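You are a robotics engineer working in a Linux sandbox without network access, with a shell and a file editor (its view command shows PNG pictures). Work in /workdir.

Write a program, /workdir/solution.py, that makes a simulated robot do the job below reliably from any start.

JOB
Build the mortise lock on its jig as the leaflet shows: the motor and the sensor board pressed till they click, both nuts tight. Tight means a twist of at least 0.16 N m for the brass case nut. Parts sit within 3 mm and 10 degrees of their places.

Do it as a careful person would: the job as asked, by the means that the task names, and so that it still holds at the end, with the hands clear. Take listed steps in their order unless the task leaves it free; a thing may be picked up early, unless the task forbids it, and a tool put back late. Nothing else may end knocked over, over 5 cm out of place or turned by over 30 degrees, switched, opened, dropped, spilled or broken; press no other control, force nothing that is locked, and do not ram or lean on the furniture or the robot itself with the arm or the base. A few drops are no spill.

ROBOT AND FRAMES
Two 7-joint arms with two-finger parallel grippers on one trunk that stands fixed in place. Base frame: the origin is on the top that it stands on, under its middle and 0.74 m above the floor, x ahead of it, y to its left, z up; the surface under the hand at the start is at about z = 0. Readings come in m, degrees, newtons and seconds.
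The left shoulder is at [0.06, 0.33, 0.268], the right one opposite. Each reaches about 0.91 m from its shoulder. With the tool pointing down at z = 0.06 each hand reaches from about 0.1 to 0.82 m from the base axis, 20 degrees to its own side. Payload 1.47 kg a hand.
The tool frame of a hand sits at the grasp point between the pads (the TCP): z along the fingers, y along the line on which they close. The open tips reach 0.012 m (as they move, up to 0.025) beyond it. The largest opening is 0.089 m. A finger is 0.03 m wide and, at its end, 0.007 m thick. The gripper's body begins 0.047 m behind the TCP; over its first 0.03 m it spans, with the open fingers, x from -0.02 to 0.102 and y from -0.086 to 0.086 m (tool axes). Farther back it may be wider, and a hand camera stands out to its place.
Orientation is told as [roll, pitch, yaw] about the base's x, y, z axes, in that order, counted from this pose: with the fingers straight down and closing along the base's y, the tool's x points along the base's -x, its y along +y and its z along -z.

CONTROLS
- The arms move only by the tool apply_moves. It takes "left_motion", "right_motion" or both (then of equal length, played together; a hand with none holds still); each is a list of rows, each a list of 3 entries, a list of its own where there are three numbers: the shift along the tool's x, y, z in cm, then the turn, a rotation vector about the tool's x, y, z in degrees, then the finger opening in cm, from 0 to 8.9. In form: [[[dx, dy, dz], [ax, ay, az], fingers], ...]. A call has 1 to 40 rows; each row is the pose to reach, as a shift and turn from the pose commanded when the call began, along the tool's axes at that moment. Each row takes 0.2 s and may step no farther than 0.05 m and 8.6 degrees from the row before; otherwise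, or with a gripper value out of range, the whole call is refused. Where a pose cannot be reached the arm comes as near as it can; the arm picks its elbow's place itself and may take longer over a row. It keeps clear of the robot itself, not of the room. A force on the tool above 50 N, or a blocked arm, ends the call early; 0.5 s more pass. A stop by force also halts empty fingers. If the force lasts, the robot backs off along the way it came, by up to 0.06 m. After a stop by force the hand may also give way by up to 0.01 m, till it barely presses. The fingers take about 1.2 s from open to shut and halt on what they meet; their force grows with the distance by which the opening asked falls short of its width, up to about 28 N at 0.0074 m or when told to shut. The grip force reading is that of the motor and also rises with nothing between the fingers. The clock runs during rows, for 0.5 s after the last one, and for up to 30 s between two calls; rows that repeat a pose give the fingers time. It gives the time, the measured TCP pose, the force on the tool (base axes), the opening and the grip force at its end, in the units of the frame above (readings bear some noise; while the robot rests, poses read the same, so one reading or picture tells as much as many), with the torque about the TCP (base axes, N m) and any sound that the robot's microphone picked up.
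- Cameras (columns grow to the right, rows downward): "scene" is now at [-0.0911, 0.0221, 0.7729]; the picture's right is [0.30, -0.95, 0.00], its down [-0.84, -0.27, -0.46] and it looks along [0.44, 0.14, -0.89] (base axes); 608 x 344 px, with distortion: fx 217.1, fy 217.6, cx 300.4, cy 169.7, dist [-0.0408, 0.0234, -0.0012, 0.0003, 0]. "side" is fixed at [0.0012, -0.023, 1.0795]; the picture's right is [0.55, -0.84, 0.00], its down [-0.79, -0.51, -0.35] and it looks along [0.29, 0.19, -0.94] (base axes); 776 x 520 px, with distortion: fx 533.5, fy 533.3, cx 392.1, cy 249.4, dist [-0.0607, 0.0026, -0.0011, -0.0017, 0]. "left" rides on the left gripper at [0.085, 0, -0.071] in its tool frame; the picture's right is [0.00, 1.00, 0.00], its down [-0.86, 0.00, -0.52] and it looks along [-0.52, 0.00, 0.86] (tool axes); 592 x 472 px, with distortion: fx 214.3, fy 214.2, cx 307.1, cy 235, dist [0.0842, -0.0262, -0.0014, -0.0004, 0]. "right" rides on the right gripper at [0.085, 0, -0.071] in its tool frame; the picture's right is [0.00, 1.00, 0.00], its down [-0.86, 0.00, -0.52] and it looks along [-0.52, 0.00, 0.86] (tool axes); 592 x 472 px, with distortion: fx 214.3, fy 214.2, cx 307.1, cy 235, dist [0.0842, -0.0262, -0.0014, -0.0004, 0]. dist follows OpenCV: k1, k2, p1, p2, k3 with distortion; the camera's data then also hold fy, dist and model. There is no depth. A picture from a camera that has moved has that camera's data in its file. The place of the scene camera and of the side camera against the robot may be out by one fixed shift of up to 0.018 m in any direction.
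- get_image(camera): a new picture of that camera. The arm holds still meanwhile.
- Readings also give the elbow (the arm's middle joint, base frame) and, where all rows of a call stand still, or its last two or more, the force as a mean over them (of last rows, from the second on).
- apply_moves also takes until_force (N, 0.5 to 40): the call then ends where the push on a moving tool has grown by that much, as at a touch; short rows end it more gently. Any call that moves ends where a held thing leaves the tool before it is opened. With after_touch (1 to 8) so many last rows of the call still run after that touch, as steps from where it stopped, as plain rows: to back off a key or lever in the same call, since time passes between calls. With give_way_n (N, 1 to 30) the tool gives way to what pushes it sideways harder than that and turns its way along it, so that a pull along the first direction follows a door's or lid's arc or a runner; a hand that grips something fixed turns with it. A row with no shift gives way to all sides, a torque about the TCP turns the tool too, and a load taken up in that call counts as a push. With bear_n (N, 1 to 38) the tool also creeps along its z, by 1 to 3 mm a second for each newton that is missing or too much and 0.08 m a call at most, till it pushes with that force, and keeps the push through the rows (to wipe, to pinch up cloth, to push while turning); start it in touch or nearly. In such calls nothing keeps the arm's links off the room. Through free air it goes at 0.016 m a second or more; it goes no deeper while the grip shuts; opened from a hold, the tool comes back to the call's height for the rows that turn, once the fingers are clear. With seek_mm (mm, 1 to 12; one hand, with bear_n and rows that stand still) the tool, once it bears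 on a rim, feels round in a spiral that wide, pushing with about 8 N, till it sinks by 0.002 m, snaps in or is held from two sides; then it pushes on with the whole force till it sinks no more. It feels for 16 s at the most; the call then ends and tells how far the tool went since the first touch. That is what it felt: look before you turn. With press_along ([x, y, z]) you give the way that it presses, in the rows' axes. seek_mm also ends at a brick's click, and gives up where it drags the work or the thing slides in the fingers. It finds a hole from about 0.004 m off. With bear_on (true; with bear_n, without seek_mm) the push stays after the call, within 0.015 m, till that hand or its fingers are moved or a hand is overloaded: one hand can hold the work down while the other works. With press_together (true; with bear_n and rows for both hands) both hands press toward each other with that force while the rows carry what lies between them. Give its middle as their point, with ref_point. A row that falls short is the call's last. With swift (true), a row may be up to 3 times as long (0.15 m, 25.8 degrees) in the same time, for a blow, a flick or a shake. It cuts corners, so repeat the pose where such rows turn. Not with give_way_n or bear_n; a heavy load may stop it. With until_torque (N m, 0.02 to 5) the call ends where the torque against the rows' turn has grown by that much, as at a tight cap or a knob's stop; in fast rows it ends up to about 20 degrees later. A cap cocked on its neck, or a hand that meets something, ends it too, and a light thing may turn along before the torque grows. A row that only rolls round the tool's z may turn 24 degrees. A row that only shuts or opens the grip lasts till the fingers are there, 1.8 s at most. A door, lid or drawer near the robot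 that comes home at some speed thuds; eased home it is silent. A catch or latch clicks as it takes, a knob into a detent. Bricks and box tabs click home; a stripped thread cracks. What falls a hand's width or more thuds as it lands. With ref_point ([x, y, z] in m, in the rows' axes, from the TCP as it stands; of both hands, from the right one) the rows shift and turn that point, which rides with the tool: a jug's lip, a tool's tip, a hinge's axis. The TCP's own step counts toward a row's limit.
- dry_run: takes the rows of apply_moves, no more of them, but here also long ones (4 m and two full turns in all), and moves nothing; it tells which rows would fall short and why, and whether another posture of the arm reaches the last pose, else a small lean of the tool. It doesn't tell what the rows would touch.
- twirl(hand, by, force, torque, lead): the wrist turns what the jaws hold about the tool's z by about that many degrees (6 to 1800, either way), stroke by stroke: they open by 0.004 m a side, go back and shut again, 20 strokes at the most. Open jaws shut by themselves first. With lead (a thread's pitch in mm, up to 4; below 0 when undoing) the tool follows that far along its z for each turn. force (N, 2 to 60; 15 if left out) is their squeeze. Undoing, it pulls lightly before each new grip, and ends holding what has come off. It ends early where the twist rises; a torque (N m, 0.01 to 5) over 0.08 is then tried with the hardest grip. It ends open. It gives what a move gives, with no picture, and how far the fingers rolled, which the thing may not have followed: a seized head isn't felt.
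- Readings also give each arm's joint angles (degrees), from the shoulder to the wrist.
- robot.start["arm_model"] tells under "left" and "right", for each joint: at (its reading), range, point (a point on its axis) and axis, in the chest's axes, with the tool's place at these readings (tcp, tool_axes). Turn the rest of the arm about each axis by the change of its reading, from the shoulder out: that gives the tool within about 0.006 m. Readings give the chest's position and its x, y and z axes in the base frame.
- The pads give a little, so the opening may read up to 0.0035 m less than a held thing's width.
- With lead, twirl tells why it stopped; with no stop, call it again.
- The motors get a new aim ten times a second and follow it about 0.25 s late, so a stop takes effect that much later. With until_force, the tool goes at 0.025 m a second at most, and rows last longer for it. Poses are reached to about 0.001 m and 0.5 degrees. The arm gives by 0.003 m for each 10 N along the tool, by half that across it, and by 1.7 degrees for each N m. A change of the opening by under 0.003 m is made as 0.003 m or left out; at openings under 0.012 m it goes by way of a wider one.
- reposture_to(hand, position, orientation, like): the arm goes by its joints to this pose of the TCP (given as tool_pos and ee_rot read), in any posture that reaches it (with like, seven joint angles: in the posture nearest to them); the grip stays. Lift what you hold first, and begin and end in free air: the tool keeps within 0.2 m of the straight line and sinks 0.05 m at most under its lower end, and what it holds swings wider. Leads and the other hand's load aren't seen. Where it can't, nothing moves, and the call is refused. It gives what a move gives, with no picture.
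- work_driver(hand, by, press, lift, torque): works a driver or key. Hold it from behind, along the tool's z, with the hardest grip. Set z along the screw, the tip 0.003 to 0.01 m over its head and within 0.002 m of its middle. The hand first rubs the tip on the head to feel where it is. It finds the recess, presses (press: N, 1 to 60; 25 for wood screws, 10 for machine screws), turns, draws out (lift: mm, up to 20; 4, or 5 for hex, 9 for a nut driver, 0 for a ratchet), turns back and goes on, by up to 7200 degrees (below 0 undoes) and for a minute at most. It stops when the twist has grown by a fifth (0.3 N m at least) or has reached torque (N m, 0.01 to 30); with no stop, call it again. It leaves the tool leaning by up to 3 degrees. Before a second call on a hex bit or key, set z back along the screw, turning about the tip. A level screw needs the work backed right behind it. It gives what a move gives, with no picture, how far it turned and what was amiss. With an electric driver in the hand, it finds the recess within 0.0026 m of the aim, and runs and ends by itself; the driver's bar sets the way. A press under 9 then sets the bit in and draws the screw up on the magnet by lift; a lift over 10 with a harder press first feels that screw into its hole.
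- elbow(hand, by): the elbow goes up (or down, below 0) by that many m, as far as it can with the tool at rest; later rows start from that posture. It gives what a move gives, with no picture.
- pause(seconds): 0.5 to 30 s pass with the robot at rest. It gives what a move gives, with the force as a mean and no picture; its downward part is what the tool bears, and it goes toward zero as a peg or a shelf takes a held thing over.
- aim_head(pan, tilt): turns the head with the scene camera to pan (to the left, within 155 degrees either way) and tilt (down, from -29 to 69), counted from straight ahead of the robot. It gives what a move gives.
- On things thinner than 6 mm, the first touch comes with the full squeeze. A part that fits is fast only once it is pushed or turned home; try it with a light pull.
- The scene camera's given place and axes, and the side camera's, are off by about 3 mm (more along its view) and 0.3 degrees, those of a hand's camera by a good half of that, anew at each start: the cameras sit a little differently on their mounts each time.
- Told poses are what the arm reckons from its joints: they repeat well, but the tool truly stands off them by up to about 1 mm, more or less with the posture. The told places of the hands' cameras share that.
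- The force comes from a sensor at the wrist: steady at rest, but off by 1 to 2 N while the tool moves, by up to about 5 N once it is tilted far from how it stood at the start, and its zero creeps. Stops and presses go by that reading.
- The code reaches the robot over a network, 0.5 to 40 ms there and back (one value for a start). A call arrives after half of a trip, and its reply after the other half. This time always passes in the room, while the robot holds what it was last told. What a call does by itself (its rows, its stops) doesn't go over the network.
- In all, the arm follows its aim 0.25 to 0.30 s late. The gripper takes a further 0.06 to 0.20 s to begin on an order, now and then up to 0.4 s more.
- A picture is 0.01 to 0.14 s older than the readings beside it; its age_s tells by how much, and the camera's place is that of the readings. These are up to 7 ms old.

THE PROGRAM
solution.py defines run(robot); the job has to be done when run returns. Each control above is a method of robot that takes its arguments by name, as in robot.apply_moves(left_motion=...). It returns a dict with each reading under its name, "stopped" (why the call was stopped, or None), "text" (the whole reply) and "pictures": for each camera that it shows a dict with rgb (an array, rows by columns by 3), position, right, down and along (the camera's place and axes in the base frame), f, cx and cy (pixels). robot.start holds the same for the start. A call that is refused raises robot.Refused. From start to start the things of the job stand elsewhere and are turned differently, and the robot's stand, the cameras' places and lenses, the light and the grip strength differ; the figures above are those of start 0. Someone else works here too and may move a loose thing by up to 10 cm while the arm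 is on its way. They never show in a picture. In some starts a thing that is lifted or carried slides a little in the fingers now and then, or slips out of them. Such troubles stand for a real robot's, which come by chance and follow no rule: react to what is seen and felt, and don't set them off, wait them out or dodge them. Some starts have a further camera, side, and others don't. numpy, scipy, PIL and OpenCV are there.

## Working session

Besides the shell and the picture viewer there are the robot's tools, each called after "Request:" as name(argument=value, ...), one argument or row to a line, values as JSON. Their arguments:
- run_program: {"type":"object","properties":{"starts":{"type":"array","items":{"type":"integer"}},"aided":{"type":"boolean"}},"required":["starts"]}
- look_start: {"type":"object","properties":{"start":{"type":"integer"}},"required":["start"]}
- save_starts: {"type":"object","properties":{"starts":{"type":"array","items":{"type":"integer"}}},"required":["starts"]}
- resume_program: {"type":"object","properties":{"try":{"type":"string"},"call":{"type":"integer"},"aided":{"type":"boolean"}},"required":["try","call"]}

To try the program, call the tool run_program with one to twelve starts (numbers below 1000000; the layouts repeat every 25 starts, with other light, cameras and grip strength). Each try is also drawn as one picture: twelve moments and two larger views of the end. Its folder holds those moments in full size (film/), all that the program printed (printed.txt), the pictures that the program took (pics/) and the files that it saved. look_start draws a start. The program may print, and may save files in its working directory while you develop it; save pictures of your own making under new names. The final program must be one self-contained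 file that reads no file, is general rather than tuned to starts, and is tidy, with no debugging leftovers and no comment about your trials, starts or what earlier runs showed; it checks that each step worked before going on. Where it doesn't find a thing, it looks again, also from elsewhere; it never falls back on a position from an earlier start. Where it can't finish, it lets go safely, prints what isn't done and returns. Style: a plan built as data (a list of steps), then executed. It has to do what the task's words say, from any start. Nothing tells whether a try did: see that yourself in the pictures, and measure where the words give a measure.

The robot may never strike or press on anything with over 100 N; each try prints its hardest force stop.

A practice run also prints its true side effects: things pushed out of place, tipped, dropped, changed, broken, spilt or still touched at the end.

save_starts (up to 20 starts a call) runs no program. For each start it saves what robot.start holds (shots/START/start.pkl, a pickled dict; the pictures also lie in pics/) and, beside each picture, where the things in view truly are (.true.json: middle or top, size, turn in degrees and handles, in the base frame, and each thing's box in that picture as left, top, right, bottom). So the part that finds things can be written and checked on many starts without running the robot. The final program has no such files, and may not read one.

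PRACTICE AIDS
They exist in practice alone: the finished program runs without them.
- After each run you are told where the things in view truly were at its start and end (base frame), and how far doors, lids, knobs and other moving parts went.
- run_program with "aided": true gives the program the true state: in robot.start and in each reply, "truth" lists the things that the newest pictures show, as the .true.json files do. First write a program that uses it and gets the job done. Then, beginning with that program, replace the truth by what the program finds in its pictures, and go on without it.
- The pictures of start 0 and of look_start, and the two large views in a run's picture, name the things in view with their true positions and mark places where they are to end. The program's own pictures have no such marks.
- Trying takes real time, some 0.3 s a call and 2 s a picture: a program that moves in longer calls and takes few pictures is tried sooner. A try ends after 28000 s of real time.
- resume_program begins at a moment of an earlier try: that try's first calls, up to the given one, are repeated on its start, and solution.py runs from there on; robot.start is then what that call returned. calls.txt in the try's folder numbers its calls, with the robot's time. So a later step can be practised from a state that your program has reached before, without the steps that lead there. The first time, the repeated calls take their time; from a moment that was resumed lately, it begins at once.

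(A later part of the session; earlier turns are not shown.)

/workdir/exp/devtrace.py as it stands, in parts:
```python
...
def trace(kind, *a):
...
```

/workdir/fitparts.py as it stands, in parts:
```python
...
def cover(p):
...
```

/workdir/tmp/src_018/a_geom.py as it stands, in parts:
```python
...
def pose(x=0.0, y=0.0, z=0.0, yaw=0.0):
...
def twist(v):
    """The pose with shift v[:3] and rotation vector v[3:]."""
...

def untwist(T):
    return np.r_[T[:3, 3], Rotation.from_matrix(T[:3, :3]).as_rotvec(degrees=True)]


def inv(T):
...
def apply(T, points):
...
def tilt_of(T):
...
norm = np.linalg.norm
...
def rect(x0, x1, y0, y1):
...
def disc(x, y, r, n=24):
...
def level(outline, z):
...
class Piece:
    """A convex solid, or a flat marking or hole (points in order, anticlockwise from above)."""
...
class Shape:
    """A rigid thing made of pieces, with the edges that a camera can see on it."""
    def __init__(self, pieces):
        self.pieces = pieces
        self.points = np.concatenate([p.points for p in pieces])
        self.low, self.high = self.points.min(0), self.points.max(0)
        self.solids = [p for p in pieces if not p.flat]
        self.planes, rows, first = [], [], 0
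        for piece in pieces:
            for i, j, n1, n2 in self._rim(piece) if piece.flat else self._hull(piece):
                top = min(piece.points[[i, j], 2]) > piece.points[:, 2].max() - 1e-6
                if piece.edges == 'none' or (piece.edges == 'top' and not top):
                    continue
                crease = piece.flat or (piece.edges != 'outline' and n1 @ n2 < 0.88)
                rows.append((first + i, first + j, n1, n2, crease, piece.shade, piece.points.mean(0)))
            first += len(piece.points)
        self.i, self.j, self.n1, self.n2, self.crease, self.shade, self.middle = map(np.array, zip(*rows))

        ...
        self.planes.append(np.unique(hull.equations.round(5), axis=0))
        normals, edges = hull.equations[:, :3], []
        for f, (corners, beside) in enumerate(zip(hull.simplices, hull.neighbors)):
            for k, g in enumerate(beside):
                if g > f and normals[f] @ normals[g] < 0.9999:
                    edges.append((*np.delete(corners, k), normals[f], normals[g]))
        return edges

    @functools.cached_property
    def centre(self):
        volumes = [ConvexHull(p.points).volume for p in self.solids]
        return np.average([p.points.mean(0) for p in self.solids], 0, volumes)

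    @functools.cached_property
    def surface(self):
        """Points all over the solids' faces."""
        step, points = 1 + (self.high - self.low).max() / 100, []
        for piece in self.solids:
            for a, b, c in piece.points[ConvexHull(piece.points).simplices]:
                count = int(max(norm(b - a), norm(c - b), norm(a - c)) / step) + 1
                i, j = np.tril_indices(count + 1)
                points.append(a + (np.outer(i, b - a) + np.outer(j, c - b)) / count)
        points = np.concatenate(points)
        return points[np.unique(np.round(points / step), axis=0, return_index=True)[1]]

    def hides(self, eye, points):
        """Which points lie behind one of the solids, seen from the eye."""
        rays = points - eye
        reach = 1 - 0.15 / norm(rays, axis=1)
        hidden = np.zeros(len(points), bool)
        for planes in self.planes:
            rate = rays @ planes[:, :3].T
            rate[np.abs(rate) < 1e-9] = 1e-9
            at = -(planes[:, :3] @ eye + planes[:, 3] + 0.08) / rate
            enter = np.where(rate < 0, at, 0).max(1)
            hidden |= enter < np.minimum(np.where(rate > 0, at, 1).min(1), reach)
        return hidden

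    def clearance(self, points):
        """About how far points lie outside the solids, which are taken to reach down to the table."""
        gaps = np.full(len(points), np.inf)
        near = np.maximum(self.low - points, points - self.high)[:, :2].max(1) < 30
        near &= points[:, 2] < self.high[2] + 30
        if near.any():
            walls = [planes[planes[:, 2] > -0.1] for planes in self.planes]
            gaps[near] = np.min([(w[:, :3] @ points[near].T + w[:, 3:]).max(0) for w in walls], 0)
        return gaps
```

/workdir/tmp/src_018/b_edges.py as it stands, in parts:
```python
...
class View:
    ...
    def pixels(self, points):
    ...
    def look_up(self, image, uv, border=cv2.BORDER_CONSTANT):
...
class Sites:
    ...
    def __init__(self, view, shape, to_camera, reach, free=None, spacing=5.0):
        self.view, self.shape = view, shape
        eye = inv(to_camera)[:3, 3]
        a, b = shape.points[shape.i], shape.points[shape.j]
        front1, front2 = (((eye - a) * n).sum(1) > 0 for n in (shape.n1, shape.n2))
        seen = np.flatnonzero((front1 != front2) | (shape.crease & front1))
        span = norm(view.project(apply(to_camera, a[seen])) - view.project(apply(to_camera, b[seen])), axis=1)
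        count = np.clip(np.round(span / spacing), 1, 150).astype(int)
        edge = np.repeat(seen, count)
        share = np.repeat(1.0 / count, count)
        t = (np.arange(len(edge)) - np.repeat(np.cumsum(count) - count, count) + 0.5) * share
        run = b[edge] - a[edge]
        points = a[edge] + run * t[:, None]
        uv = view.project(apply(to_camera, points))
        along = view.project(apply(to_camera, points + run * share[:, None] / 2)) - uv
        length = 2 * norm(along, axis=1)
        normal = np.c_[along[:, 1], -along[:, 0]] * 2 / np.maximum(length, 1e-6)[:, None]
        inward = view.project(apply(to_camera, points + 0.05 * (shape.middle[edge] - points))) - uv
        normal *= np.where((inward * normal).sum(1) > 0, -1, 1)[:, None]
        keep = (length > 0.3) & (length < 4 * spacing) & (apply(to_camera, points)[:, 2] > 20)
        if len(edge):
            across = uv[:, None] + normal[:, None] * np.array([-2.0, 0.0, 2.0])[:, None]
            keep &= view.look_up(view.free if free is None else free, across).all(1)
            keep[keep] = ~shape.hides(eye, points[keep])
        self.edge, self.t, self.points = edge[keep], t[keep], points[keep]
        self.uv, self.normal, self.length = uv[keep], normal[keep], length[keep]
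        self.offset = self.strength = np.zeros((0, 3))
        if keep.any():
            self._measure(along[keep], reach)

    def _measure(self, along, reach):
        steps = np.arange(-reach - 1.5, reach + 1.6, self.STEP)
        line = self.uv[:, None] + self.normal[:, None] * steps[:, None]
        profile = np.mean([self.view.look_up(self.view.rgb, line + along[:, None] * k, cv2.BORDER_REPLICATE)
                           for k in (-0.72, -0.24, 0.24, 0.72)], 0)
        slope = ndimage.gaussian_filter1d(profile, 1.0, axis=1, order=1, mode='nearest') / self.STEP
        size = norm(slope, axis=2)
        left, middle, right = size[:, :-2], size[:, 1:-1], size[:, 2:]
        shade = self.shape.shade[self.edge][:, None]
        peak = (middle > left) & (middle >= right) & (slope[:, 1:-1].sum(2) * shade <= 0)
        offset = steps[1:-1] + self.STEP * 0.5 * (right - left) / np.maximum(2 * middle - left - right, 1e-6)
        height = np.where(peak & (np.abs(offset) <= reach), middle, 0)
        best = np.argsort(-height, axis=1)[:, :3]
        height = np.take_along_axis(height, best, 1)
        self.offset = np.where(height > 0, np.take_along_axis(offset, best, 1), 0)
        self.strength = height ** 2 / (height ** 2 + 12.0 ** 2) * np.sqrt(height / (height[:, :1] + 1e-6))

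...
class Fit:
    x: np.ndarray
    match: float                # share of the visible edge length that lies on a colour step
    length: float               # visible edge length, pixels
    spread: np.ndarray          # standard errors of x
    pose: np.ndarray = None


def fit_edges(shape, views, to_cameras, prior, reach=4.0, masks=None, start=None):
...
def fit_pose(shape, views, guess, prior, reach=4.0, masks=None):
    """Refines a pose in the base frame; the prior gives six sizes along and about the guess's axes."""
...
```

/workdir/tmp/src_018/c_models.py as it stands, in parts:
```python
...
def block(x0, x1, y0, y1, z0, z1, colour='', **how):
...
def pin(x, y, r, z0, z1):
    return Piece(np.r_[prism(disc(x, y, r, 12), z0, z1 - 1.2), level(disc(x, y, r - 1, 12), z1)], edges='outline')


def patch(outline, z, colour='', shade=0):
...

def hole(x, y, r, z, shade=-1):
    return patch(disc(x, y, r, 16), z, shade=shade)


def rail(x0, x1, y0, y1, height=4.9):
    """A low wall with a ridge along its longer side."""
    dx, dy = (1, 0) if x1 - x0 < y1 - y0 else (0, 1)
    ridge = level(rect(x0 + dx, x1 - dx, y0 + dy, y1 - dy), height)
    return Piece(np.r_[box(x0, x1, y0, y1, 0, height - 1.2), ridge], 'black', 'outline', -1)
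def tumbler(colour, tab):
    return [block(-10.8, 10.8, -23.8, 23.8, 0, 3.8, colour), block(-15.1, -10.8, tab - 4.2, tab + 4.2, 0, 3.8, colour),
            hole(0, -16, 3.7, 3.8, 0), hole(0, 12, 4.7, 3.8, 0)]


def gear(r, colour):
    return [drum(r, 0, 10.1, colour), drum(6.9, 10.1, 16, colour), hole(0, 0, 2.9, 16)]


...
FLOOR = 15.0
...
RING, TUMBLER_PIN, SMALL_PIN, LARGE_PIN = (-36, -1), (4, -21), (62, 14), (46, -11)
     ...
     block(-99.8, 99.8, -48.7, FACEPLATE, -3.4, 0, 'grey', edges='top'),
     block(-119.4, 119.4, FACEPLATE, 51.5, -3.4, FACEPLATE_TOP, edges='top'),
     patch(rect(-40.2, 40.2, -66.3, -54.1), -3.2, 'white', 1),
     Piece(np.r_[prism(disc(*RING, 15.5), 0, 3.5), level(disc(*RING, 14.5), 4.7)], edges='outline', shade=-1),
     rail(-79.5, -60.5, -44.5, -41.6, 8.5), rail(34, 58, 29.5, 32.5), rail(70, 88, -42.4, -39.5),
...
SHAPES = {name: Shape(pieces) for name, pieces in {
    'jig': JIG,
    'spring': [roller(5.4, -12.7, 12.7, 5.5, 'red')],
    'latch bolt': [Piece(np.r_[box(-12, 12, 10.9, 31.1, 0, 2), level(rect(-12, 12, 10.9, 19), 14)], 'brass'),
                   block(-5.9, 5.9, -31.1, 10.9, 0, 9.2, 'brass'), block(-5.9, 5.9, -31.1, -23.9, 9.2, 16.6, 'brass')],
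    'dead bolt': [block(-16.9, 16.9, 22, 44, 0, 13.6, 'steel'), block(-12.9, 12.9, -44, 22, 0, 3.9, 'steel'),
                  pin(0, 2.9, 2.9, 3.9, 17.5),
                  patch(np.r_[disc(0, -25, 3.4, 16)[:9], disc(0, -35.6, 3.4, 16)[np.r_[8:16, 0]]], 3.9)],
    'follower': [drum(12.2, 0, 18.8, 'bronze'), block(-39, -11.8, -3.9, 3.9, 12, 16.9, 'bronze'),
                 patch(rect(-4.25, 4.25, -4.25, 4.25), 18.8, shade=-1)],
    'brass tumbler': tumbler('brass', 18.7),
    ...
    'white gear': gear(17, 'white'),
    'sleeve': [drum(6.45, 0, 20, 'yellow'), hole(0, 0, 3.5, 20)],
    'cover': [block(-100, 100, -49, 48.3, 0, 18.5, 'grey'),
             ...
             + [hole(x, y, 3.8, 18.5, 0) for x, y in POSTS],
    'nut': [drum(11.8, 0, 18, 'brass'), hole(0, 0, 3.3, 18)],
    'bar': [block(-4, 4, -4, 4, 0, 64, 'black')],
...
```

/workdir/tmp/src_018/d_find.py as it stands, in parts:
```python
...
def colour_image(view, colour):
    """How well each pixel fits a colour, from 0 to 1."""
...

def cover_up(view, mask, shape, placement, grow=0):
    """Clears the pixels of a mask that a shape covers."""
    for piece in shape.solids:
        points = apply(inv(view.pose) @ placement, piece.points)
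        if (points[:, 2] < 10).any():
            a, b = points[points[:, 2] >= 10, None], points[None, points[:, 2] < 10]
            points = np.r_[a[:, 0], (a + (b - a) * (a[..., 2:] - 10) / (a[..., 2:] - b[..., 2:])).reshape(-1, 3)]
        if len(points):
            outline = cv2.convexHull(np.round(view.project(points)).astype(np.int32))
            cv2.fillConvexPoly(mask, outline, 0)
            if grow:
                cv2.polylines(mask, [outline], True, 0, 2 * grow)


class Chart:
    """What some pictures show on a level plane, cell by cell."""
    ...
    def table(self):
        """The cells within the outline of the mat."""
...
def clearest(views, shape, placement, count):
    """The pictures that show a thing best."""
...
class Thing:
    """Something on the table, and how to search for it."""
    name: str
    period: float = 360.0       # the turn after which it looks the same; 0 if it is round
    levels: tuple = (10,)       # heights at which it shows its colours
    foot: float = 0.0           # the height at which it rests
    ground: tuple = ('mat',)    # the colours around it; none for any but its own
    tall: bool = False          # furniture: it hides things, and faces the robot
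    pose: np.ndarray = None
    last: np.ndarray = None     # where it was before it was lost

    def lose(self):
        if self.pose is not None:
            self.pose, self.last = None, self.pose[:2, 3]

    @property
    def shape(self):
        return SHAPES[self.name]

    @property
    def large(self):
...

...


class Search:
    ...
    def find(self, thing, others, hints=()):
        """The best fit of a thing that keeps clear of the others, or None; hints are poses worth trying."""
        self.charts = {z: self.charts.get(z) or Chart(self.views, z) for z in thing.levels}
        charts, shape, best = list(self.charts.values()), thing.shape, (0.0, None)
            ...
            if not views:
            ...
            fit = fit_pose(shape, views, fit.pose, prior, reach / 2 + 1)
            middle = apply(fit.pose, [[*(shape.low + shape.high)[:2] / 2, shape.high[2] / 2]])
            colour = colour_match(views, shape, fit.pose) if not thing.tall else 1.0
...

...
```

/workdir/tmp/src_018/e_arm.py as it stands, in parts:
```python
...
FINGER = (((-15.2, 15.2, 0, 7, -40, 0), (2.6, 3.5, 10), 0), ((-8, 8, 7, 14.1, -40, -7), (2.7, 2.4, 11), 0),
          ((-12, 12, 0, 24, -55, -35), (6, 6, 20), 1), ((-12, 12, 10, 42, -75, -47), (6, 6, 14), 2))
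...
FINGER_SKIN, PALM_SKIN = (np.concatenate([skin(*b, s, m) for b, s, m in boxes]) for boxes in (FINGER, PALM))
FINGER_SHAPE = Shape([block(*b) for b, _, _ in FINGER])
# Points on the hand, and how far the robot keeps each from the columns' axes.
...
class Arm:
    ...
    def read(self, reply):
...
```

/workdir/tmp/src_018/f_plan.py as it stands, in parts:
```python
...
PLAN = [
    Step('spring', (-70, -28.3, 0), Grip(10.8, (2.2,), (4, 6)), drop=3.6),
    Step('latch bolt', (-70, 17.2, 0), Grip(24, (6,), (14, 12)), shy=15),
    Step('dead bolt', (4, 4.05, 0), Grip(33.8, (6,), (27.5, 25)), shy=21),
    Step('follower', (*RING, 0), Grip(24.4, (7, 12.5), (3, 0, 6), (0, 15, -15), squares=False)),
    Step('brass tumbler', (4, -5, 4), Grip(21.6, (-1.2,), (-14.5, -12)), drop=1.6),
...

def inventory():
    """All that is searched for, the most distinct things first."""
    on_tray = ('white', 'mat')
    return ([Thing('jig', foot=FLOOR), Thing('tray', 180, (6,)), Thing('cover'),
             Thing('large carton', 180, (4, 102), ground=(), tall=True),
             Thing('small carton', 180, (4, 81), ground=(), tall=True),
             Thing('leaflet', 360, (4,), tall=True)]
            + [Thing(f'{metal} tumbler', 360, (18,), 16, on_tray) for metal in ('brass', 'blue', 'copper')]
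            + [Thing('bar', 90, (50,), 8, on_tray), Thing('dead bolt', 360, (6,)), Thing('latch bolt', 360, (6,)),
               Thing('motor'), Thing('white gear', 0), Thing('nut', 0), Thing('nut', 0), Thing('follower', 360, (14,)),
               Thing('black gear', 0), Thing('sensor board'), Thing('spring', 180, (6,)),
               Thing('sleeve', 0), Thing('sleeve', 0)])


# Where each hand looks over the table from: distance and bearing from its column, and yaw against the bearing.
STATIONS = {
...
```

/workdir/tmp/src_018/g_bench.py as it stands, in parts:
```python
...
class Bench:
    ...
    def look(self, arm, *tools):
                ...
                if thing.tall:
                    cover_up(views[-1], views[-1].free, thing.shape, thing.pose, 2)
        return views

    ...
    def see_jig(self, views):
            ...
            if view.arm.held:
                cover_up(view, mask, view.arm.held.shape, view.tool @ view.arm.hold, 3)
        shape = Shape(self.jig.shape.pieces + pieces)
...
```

View /workdir/tmp/m.png

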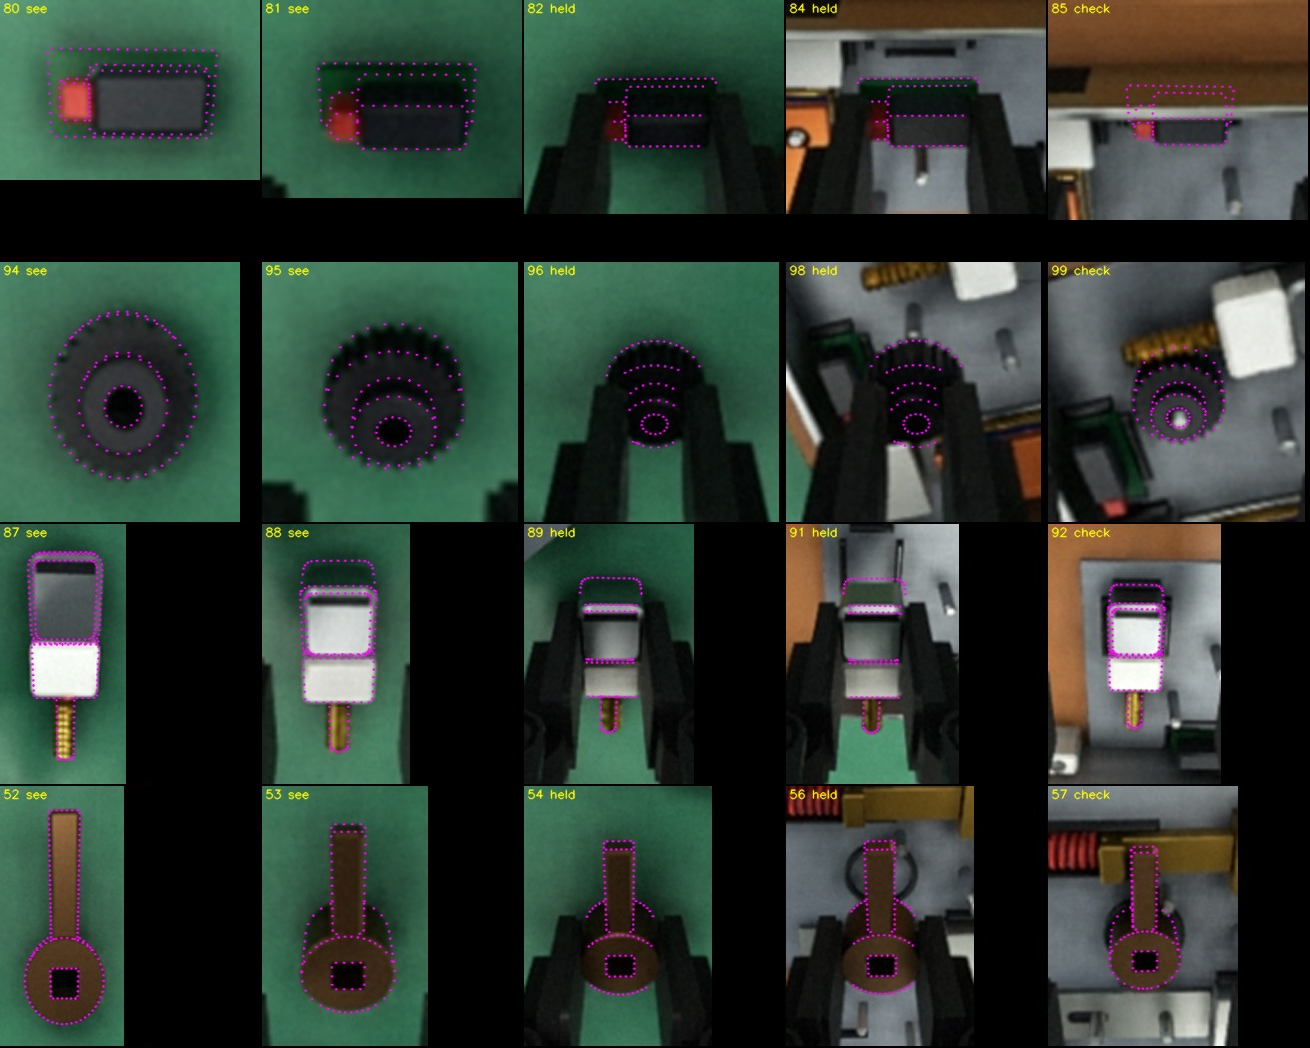

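```bash
cd /workdir && grep -h "heard" runs/018_start*/trace.txt | sed 's/.*heard/heard/' | sort | uniq -c; for k in 3 4 6 7 8; do awk '/===== 16/{f=1} f&&/lowered|plugged/' runs/018_start$k/trace.txt | sed 's/  */ /g' | cut -c1-100; done; python - <<'E'
s=open('src/a_geom.py').read()
a=s.index("    @functools.cached_property\n    def surface");b=s.index("    def hides(")
s=s[:a]+'''    @functools.cached_property
    def facets(self):
        """Points all over the solids' faces, with their normals and colours."""
        step, rows = 1 + (self.high - self.low).max() / 100, []
        for index, piece in enumerate(self.solids):
            hull = ConvexHull(piece.points)
            for (a, b, c), plane in zip(piece.points[hull.simplices], hull.equations):
                count = int(max(norm(b - a), norm(c - b), norm(a - c)) / step) + 1
                i, j = np.tril_indices(count + 1)
                points = a + (np.outer(i, b - a) + np.outer(j, c - b)) / count
                rows.append(np.c_[points, np.tile([*plane[:3], index], (len(points), 1))])
        rows = np.concatenate(rows)
        rows = rows[np.unique(np.round(rows[:, :3] / step), axis=0, return_index=True)[1]]
        return rows[:, :3], rows[:, 3:6], np.array([p.colour for p in self.solids])[rows[:, 6].astype(int)]

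    @functools.cached_property
    def rests(self):
        """The poses in which it lies steadily on the table, with its centre over the origin; upright first."""
        points = np.concatenate([p.points for p in self.solids])
        planes = np.unique(ConvexHull(points).equations.round(5), axis=0)
        rests = [pose(*-self.centre[:2])]
        for plane in planes[planes[:, 2] > -0.999]:
            rest = np.eye(4)
            rest[:3, :3] = Rotation.align_vectors([[0, 0, -1]], [plane[:3]])[0].as_matrix()
            rest[:3, 3] = *-apply(rest, self.centre)[:2], -plane[3]
            lying = apply(rest, points)
            if ConvexHull(lying[lying[:, 2] < 0.05, :2]).equations[:, 2].max() < -0.5:
                rests.append(rest)
        return np.array(rests)

    def behind(self, placement, things):
        """This shape with other things as cover, which hide its edges and show none."""
        return Shape(self.pieces + [Piece(apply(inv(placement) @ T, piece.points), edges='none')
                                    for shape, T in things for piece in shape.solids])

'''+s[b:]
s=s.replace('''def untwist(T):''','''def about(point, v):
    """A twist whose rotation turns about a point."""
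    return pose(*point) @ twist(v) @ pose(*-point)


def untwist(T):''')
s=s.replace("self.low, self.high = self.points.min(0), self.points.max(0)\n","self.low, self.high = self.points.min(0), self.points.max(0)\n        self.middle = (self.low + self.high) / 2\n")
s=s.replace("self.shade, self.middle = map","self.shade, self.inside = map")
open('src/a_geom.py','w').write(s)
s=open('src/b_edges.py').read()
s=s.replace("shape.middle[edge]","shape.inside[edge]")
s=s.replace("        self.strength = height ** 2 / (height ** 2 + 12.0 ** 2) *","        faint = np.clip(3 + 0.09 * profile.mean((1, 2)), 5, 12)[:, None]\n        self.strength = height ** 2 / (height ** 2 + faint ** 2) *")
open('src/b_edges.py','w').write(s)

s=open('src/d_find.py').read()
s=s.replace('''def cover_up(view, mask, shape, placement, grow=0):
    """Clears the pixels of a mask that a shape covers."""
    for piece in shape.solids:
''','''def cover_up(view, mask, pieces, placement, grow=0):
    """Clears the pixels of a mask that some pieces cover."""
    for piece in pieces:
''')
s=s.replace("    levels: tuple = (10,)       # heights at which it shows its colours\n","    levels: tuple = (10,)       # heights over its foot at which it shows its colours\n")
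s=s.replace("    pose: np.ndarray = None\n    last","    roll: float = 360.0         # the turn about its y axis after which it looks the same\n    pose: np.ndarray = None\n    last")
s=s.replace("self.pose, self.last = None, self.pose[:2, 3]","self.pose, self.last = None, apply(self.pose, self.shape.middle)")
s=s.replace('''    def clearance(self, points):
        return self.shape.clearance(apply(inv(self.pose), points))
''','''    @functools.cached_property
    def twins(self):
        """The turns that leave it looking the same."""
        return np.array([pose(yaw=yaw) @ about(self.shape.middle, [0, 0, 0, 0, roll, 0])
                         for yaw in np.arange(0, 360, self.period or 7.5) for roll in np.arange(0, 360, self.roll)])

    def righted(self, placement):
        """The most upright of the poses that look the same."""
        poses = placement @ self.twins
        return poses[(poses[:, 2, 2] - 0.1 * np.abs(poses[:, 2, 0])).argmax()]

    def apart(self, one, other):
        """The distance and the angle between two of its poses, where they look most alike."""
        turns = np.einsum('ij,nij->n', one[:3, :3], (other @ self.twins)[:, :3, :3])
        return (norm(apply(one, self.shape.middle) - apply(other, self.shape.middle)),
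                np.degrees(np.arccos(np.clip((turns.max() - 1) / 2, -1, 1))))

    @property
    def stands(self):
        return self.pose is not None and tilt_of(self.pose) < 0.01 and abs(self.pose[2, 3] - self.foot) < 3

    def clearance(self, points):
        return self.shape.clearance(apply(inv(self.pose), points), inv(self.pose)[:3, 2])
''')
s=s.replace("self.charts.get(z) or Chart(self.views, z) for z in thing.levels}","self.charts.get(z) or Chart(self.views, z) for z in np.add(thing.levels, thing.foot)}")
s=s.replace("middle = apply(fit.pose, [[*(shape.low + shape.high)[:2] / 2, shape.high[2] / 2]])","middle = apply(fit.pose, [[*shape.middle[:2], shape.high[2] / 2]])")
s+='''

class Traces:
    """What some pictures show of a part that may lie anywhere and any way up."""

    def __init__(self, views, part, others):
        self.views, self.part, self.random = views, part, np.random.default_rng(0)
        points, _, colours = part.shape.facets
        self.samples = self.random.permutation(points[colours != 'green'])[:80]
        self.odds = [self._odds(view, set(colours) - {'green'}, others) for view in views]

    @staticmethod
    def _odds(view, colours, others):
        """Log odds, pixel by pixel, that a picture shows the part and not what is known to be there."""
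        clear = {}
        for thing in others:
            for piece in thing.shape.pieces:
                if piece.colour and not thing.tall:
                    cover_up(view, clear.setdefault(piece.colour, view.free.copy()), [piece], thing.pose, 1)
        usual = np.max([colour_image(view, 'mat')] + [colour_image(view, c) * (1 - m) for c, m in clear.items()], 0)
        own = np.max([colour_image(view, colour) for colour in colours], 0)
        return cv2.blur(np.log((0.2 + 0.8 * own) / (0.1 + 0.9 * usual)) * view.free, (3, 3))

    def odds_at(self, points):
        """The mean odds, over the pictures, of a table of points."""
        total, weights = 0.0, 0.3
        for view, odds in zip(self.views, self.odds):
            uv = view.pixels(points)
            weight = view.look_up(view.free, uv) * (250 / norm(points - view.pose[:3, 3], axis=-1)) ** 4
            total, weights = total + weight * view.look_up(odds, uv), weights + weight
        return total / weights

    def places(self, outline, count):
        """The likeliest places within an outline on the table."""
        x, y = (np.arange(a, b, 4.0) for a, b in zip(outline.min(0), outline.max(0)))
        grid = np.stack(np.meshgrid(x, y, np.arange(4.0, 56, 6), indexing='ij'), -1)
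        sides = ConvexHull(outline).equations
        inside = (grid[:, :, 0, :2] @ sides[:, :2].T + sides[:, 2]).max(2) < 0
        odds = self.odds_at(grid.reshape(len(x), -1, 3)).reshape(grid.shape[:3]) * inside[..., None]
        size = np.sort(self.part.shape.high - self.part.shape.low)[1]
        odds, places = ndimage.gaussian_filter(odds, (size / 16, size / 16, 0.5)), []
        while len(places) < count and odds.max() > 0.2:
            places.append(grid[np.unravel_index(odds.argmax(), odds.shape)])
            odds[norm(grid[:, :, 0, :2] - places[-1][:2], axis=2) < 12 + size] = 0
        return places

    def score(self, poses):
        """How well each of many poses keeps the part on its traces, and above the table."""
        points = self.samples @ poses[:, :3, :3].transpose(0, 2, 1) + poses[:, None, :3, 3]
        return self.odds_at(points).mean(1) + 0.2 * np.minimum(points[..., 2].min(1) + 1, 0)

    def _stir(self, poses, shift, tilt, turn):
        moved, middles = poses.copy(), poses[:, :3, :3] @ self.part.shape.middle
        spins = Rotation.from_rotvec(self.random.normal(0, [tilt, tilt, turn], (len(poses), 3)), degrees=True)
        moved[:, :3, :3] = spins.as_matrix() @ poses[:, :3, :3]
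        moved[:, :3, 3] += middles - spins.apply(middles) + self.random.normal(0, shift, (len(poses), 3))
        return moved

    def _guesses(self, place, slant):
        """Unlike poses that cover the traces around a place: at rest, or with a slant."""
        rests = self.part.shape.rests
        poses = rests[self.random.integers(len(rests), size=500) * (self.random.random(500) < 0.7)]
        poses = self._stir(poses, 0, 25 * slant, 0)
        poses = Rotation.from_euler('z', self.random.uniform(0, 7, (500, 1))).as_matrix() @ poses[:, :3, :3]
        spots = self.samples[self.random.integers(len(self.samples), size=500)]
        poses = np.array([np.r_[np.c_[R, place - R @ spot], [[0, 0, 0, 1]]] for R, spot in zip(poses, spots)])
        scores = self.score(poses)
        for size in np.geomspace(6, 0.6, 45):
            moved = self._stir(poses, size, 2.5 * size * slant, 2.5 * size)
            gains = self.score(moved) - scores
            poses[gains > 0], scores = moved[gains > 0], scores + np.maximum(gains, 0)
            best = np.argsort(-scores)[:int(len(poses) * 0.97)]
            poses, scores = poses[best], scores[best]
        guesses = []
        for T in poses:
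            if len(guesses) < 9 and all(np.max(np.divide(self.part.apart(T, G), (6, 25))) > 1 for G in guesses):
                guesses.append(T)
        return guesses

    def tint(self, views, placement):
        """How well the faces that look up show their colours, from 0 to 1."""
        points, normals, colours = self.part.shape.facets
        up, shares = normals @ placement[2, :3] > 0.5, []
        for colour in set(colours[up]) - {'green'}:
            uvs = [view.pixels(apply(placement, points[up & (colours == colour)]))[None] for view in views]
            shares.append(np.mean([v.look_up(colour_image(v, colour), uv) for v, uv in zip(views, uvs)]) + 0.02)
        return float(np.exp(np.mean(np.log(shares)))) if shares else 0.3

    def locate(self, place):
        """The best fit of the part around a place; its worth is about 0.3 or more for a true one."""
        shape, best = self.part.shape, Fit(None, 0.0, 0.0, None)
        for guess in self._guesses(place, 0) + self._guesses(place, 1):
            views = clearest(self.views, shape, guess, 3)
            if views:
                fit = fit_pose(shape, views, guess, [3, 3, 3, 10, 10, 10], 6)
                fit = fit_pose(shape, views, fit.pose, [2, 2, 2, 6, 6, 6], 4)
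                score, tint = self.score(fit.pose[None])[0], self.tint(views, fit.pose)
                fit.worth = fit.match * np.sqrt(tint * np.clip(0.4 + 0.4 * score, 0, None))
                trace('guess', self.part, fit, score, tint)
                best = max(best, fit, key=lambda f: f.worth)
        return best
'''
open('src/d_find.py','w').write(s)

s=open('src/a_geom.py').read()
s=s.replace('''    def clearance(self, points):
        """About how far points lie outside the solids, which are taken to reach down to the table."""
        gaps = np.full(len(points), np.inf)
        near = np.maximum(self.low - points, points - self.high)[:, :2].max(1) < 30
        near &= points[:, 2] < self.high[2] + 30
        if near.any():
            walls = [planes[planes[:, 2] > -0.1] for planes in self.planes]
''','''    def clearance(self, points, up):
        """About how far points lie outside the solids, which are taken to reach down to the table."""
        gaps = np.full(len(points), np.inf)
        near = np.maximum(self.low - points, points - self.high).max(1) < 50
        if near.any():
            walls = [planes[planes[:, :3] @ up > (-0.1 if up[2] > 0.99 else -2)] for planes in self.planes]
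''')
s=s.replace("About how far points lie outside the solids, which are taken to reach down to the table.","About how far points lie outside the solids; upright ones are taken to reach down to the table.")
open('src/a_geom.py','w').write(s)
s=open('src/b_edges.py').read()
s=s.replace("    pose: np.ndarray = None\n","    pose: np.ndarray = None\n    worth: float = 0.0          # the match, weighed by how well the colours agree\n")
open('src/b_edges.py','w').write(s)
import re
for f in ('src/e_arm.py','src/g_bench.py','rv.py'):
    s=open(f).read()
    s=s.replace("FINGER_SHAPE = Shape([block(*b) for b, _, _ in FINGER])","FINGER_PIECES = [block(*b) for b, _, _ in FINGER]").replace("FINGER_SHAPE","FINGER_PIECES")
    s=s.replace("views[-1].free, thing.shape, thing.pose","views[-1].free, thing.shape.solids, thing.pose").replace("mask, view.arm.held.shape, view.tool","mask, view.arm.held.shape.solids, view.tool")
    open(f,'w').write(s)
s=open('src/f_plan.py').read()
a=s.index("def inventory");b=s.index("# Where each hand looks")
s=s[:a]+'''def inventory():
    """All that is searched for, the most distinct things first."""
    on_tray = ('white', 'mat')
    return ([Thing('jig', levels=(-5,), foot=FLOOR), Thing('tray', 180, (6,)), Thing('cover'),
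             Thing('large carton', 180, (4, 102), ground=(), tall=True),
             Thing('small carton', 180, (4, 81), ground=(), tall=True),
             Thing('leaflet', 360, (4,), tall=True)]
            + [Thing(f'{metal} tumbler', 360, (2,), 16, on_tray) for metal in ('brass', 'blue', 'copper')]
            + [Thing('bar', 90, (42,), 8, on_tray, roll=180), Thing('dead bolt', 360, (6,)),
               Thing('latch bolt', 360, (6,)), Thing('motor'), Thing('white gear', 0), Thing('nut', 0, roll=180),
               Thing('nut', 0, roll=180), Thing('follower', 360, (14,)), Thing('black gear', 0), Thing('sensor board'),
               Thing('spring', 180, (6,), roll=7.5), Thing('sleeve', 0, roll=180), Thing('sleeve', 0, roll=180)])


'''+s[b:]
open('src/f_plan.py','w').write(s)
s=open('src/c_models.py').read()
s=s.replace('''def hole(x, y, r, z, shade=-1):
    return patch(disc(x, y, r, 16), z, shade=shade)
''','''def hole(x, y, r, z, shade=-1):
    return patch(disc(x, y, r, 16), z, shade=shade)


def through(*mouths):
    """Holes with their other mouths, in the underside."""
    return [*mouths] + [patch(mouth.points[::-1, :2], 0, shade=mouth.shade) for mouth in mouths]
''')
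s=s.replace("hole(0, -16, 3.7, 3.8, 0), hole(0, 12, 4.7, 3.8, 0)]","*through(hole(0, -16, 3.7, 3.8, 0), hole(0, 12, 4.7, 3.8, 0))]")
s=s.replace("hole(0, 0, 2.9, 16)]","*through(hole(0, 0, 2.9, 16))]").replace("hole(0, 0, 3.5, 20)]","*through(hole(0, 0, 3.5, 20))]").replace("hole(0, 0, 3.3, 18)]","*through(hole(0, 0, 3.3, 18))]")
s=s.replace("patch(rect(-4.25, 4.25, -4.25, 4.25), 18.8, shade=-1)]","*through(patch(rect(-4.25, 4.25, -4.25, 4.25), 18.8, shade=-1))]")
s=s.replace("patch(np.r_[disc(0, -25, 3.4, 16)[:9], disc(0, -35.6, 3.4, 16)[np.r_[8:16, 0]]], 3.9)]","*through(patch(np.r_[disc(0, -25, 3.4, 16)[:9], disc(0, -35.6, 3.4, 16)[np.r_[8:16, 0]]], 3.9))]")
s=s.replace("level(disc(x, y, r - 1, 12), z1)], edges='outline')","level(disc(x, y, r - 1, 12), z1)], 'steel', 'outline')")
s=s.replace("FACEPLATE_TOP, edges='top')","FACEPLATE_TOP, 'steel', edges='top')").replace("level(disc(*RING, 14.5), 4.7)], edges='outline', shade=-1)","level(disc(*RING, 14.5), 4.7)], 'black', 'outline', -1)")
open('src/c_models.py','w').write(s)
E
python - <<'E'
import sys;sys.path.insert(0,'/workdir')
from rv import *
for st in PLAN: sh=SHAPES[st.part];print(st.part,len(sh.facets[0]),sorted(set(np.round([tilt_of(T) for T in sh.rests]).astype(int).tolist())),len(sh.rests))
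E
```

```text
     10 heard': 'snap'}
[792 1117s] lowered False [-0.27 -0.08 -1.53 0.69 -0.01 89.8 ] [-0.6 0.3 3.3]
[793 1134s] note plugged [-36.94 0.5 -2.31 0.54 -0.01 89.3 ] [-2.3 0.2 8. ] None ## ['t: 1133.8', "l
[873 1169s] lowered False [ 0.71 0.58 -0.8 -0.11 -0.76 90.14] [ 0.2 -1. 0. ]
[874 1186s] note plugged [-37.2 0.3 -1.98 -0.59 -0.13 90.34] [-6. -2. 9.4] None ## ['t: 1185.9', "le
[748 1026s] lowered False [-0.07 0.58 -0.48 0.47 0.05 89.92] [-1.2 0.4 3.5]
[749 1043s] note plugged [-37.03 1.21 -1.57 0.15 0.06 88.82] [-4.7 1.6 10.2] None ## ['t: 1042.7', "
[827 1153s] lowered True [ 0.47 0.94 -0.58 0.25 -0.55 89.98] [ 0.1 -0.2 0.3]
[828 1170s] note plugged [-36.9 0.9 -1.56 -0.05 0.09 88.89] [-6.1 0.5 7.8] None ## ['t: 1169.9', "le
[747 1067s] lowered False [ 0.13 1.05 -1. 0.51 -0.35 89.93] [-0.6 0. 2.6]
[748 1084s] note plugged [-36.84 1.05 -2.18 0.37 0.13 89.04] [-4.3 2.3 7.3] None ## ['t: 1083.9', "l
spring 798 [0, 11, 34, 56, 79, 90, 101, 124, 146, 169] 19
latch bolt 1617 [0, 90, 177] 5
dead bolt 2037 [0, 90, 174] 5
follower 1520 [0, 90, 180] 8
brass tumbler 1238 [0, 90, 180] 6
blue tumbler 1230 [0, 90, 180] 6
copper tumbler 1238 [0, 90, 180] 6
sensor board 1334 [0, 101, 102, 105, 180] 6
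motor 1574 [0, 90, 180] 6
black gear 1467 [0, 90, 130, 180] 50
white gear 1973 [0, 90, 180] 26
sleeve 858 [0, 90, 180] 26
sleeve 858 [0, 90, 180] 26
cover 5627 [0, 90, 180] 6
nut 1770 [0, 90, 180] 26
nut 1770 [0, 90, 180] 26
bar 658 [0, 90, 180] 6
```

```bash
cd /workdir && ls && wc -l src/*.py tmp/src_018/*.py && cat build.py
```

```text
base.py
build.py
cal0.py
camlib.py
colstat.py
crops.py
det0.py
det1.py
det2.py
dev.py
exp
fit2.py
fit3.py
fitjig.py
fitjig2.py
fitparts.py
lay.py
lay2.py
leaf.py
mont.py
pics
reach1.py
reach2.py
runs
rv.py
shots
slides.py
solution.py
src
start0
surv.py
tmp
tr.sh
view.py
   201 src/a_geom.py
   143 src/b_edges.py
   110 src/c_models.py
   378 src/d_find.py
   213 src/e_arm.py
   109 src/f_plan.py
   180 src/g_bench.py
   297 src/h_job.py
   173 tmp/src_018/a_geom.py
   141 tmp/src_018/b_edges.py
   105 tmp/src_018/c_models.py
   255 tmp/src_018/d_find.py
   213 tmp/src_018/e_arm.py
   109 tmp/src_018/f_plan.py
   180 tmp/src_018/g_bench.py
   297 tmp/src_018/h_job.py
  3104 total
import sys,glob,re
src=''.join(open(f).read() for f in sorted(glob.glob('/workdir/src/*.py')))
if sys.argv[1]=='final':
    src=re.sub(r'^ *trace\(.*\)\n','',src,flags=re.M)
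else:
    kw=dict(a.split('=') for a in sys.argv[2:])
    src+=f"\nRESUME={kw.get('resume')!r}\nSTOP={kw.get('stop',99)}\nHOOK={kw.get('hook')!r}\n"+open('/workdir/exp/devtrace.py').read()
compile(src,'solution.py','exec');open('/workdir/solution.py','w').write(src);print(len(src.splitlines()),'lines')
```

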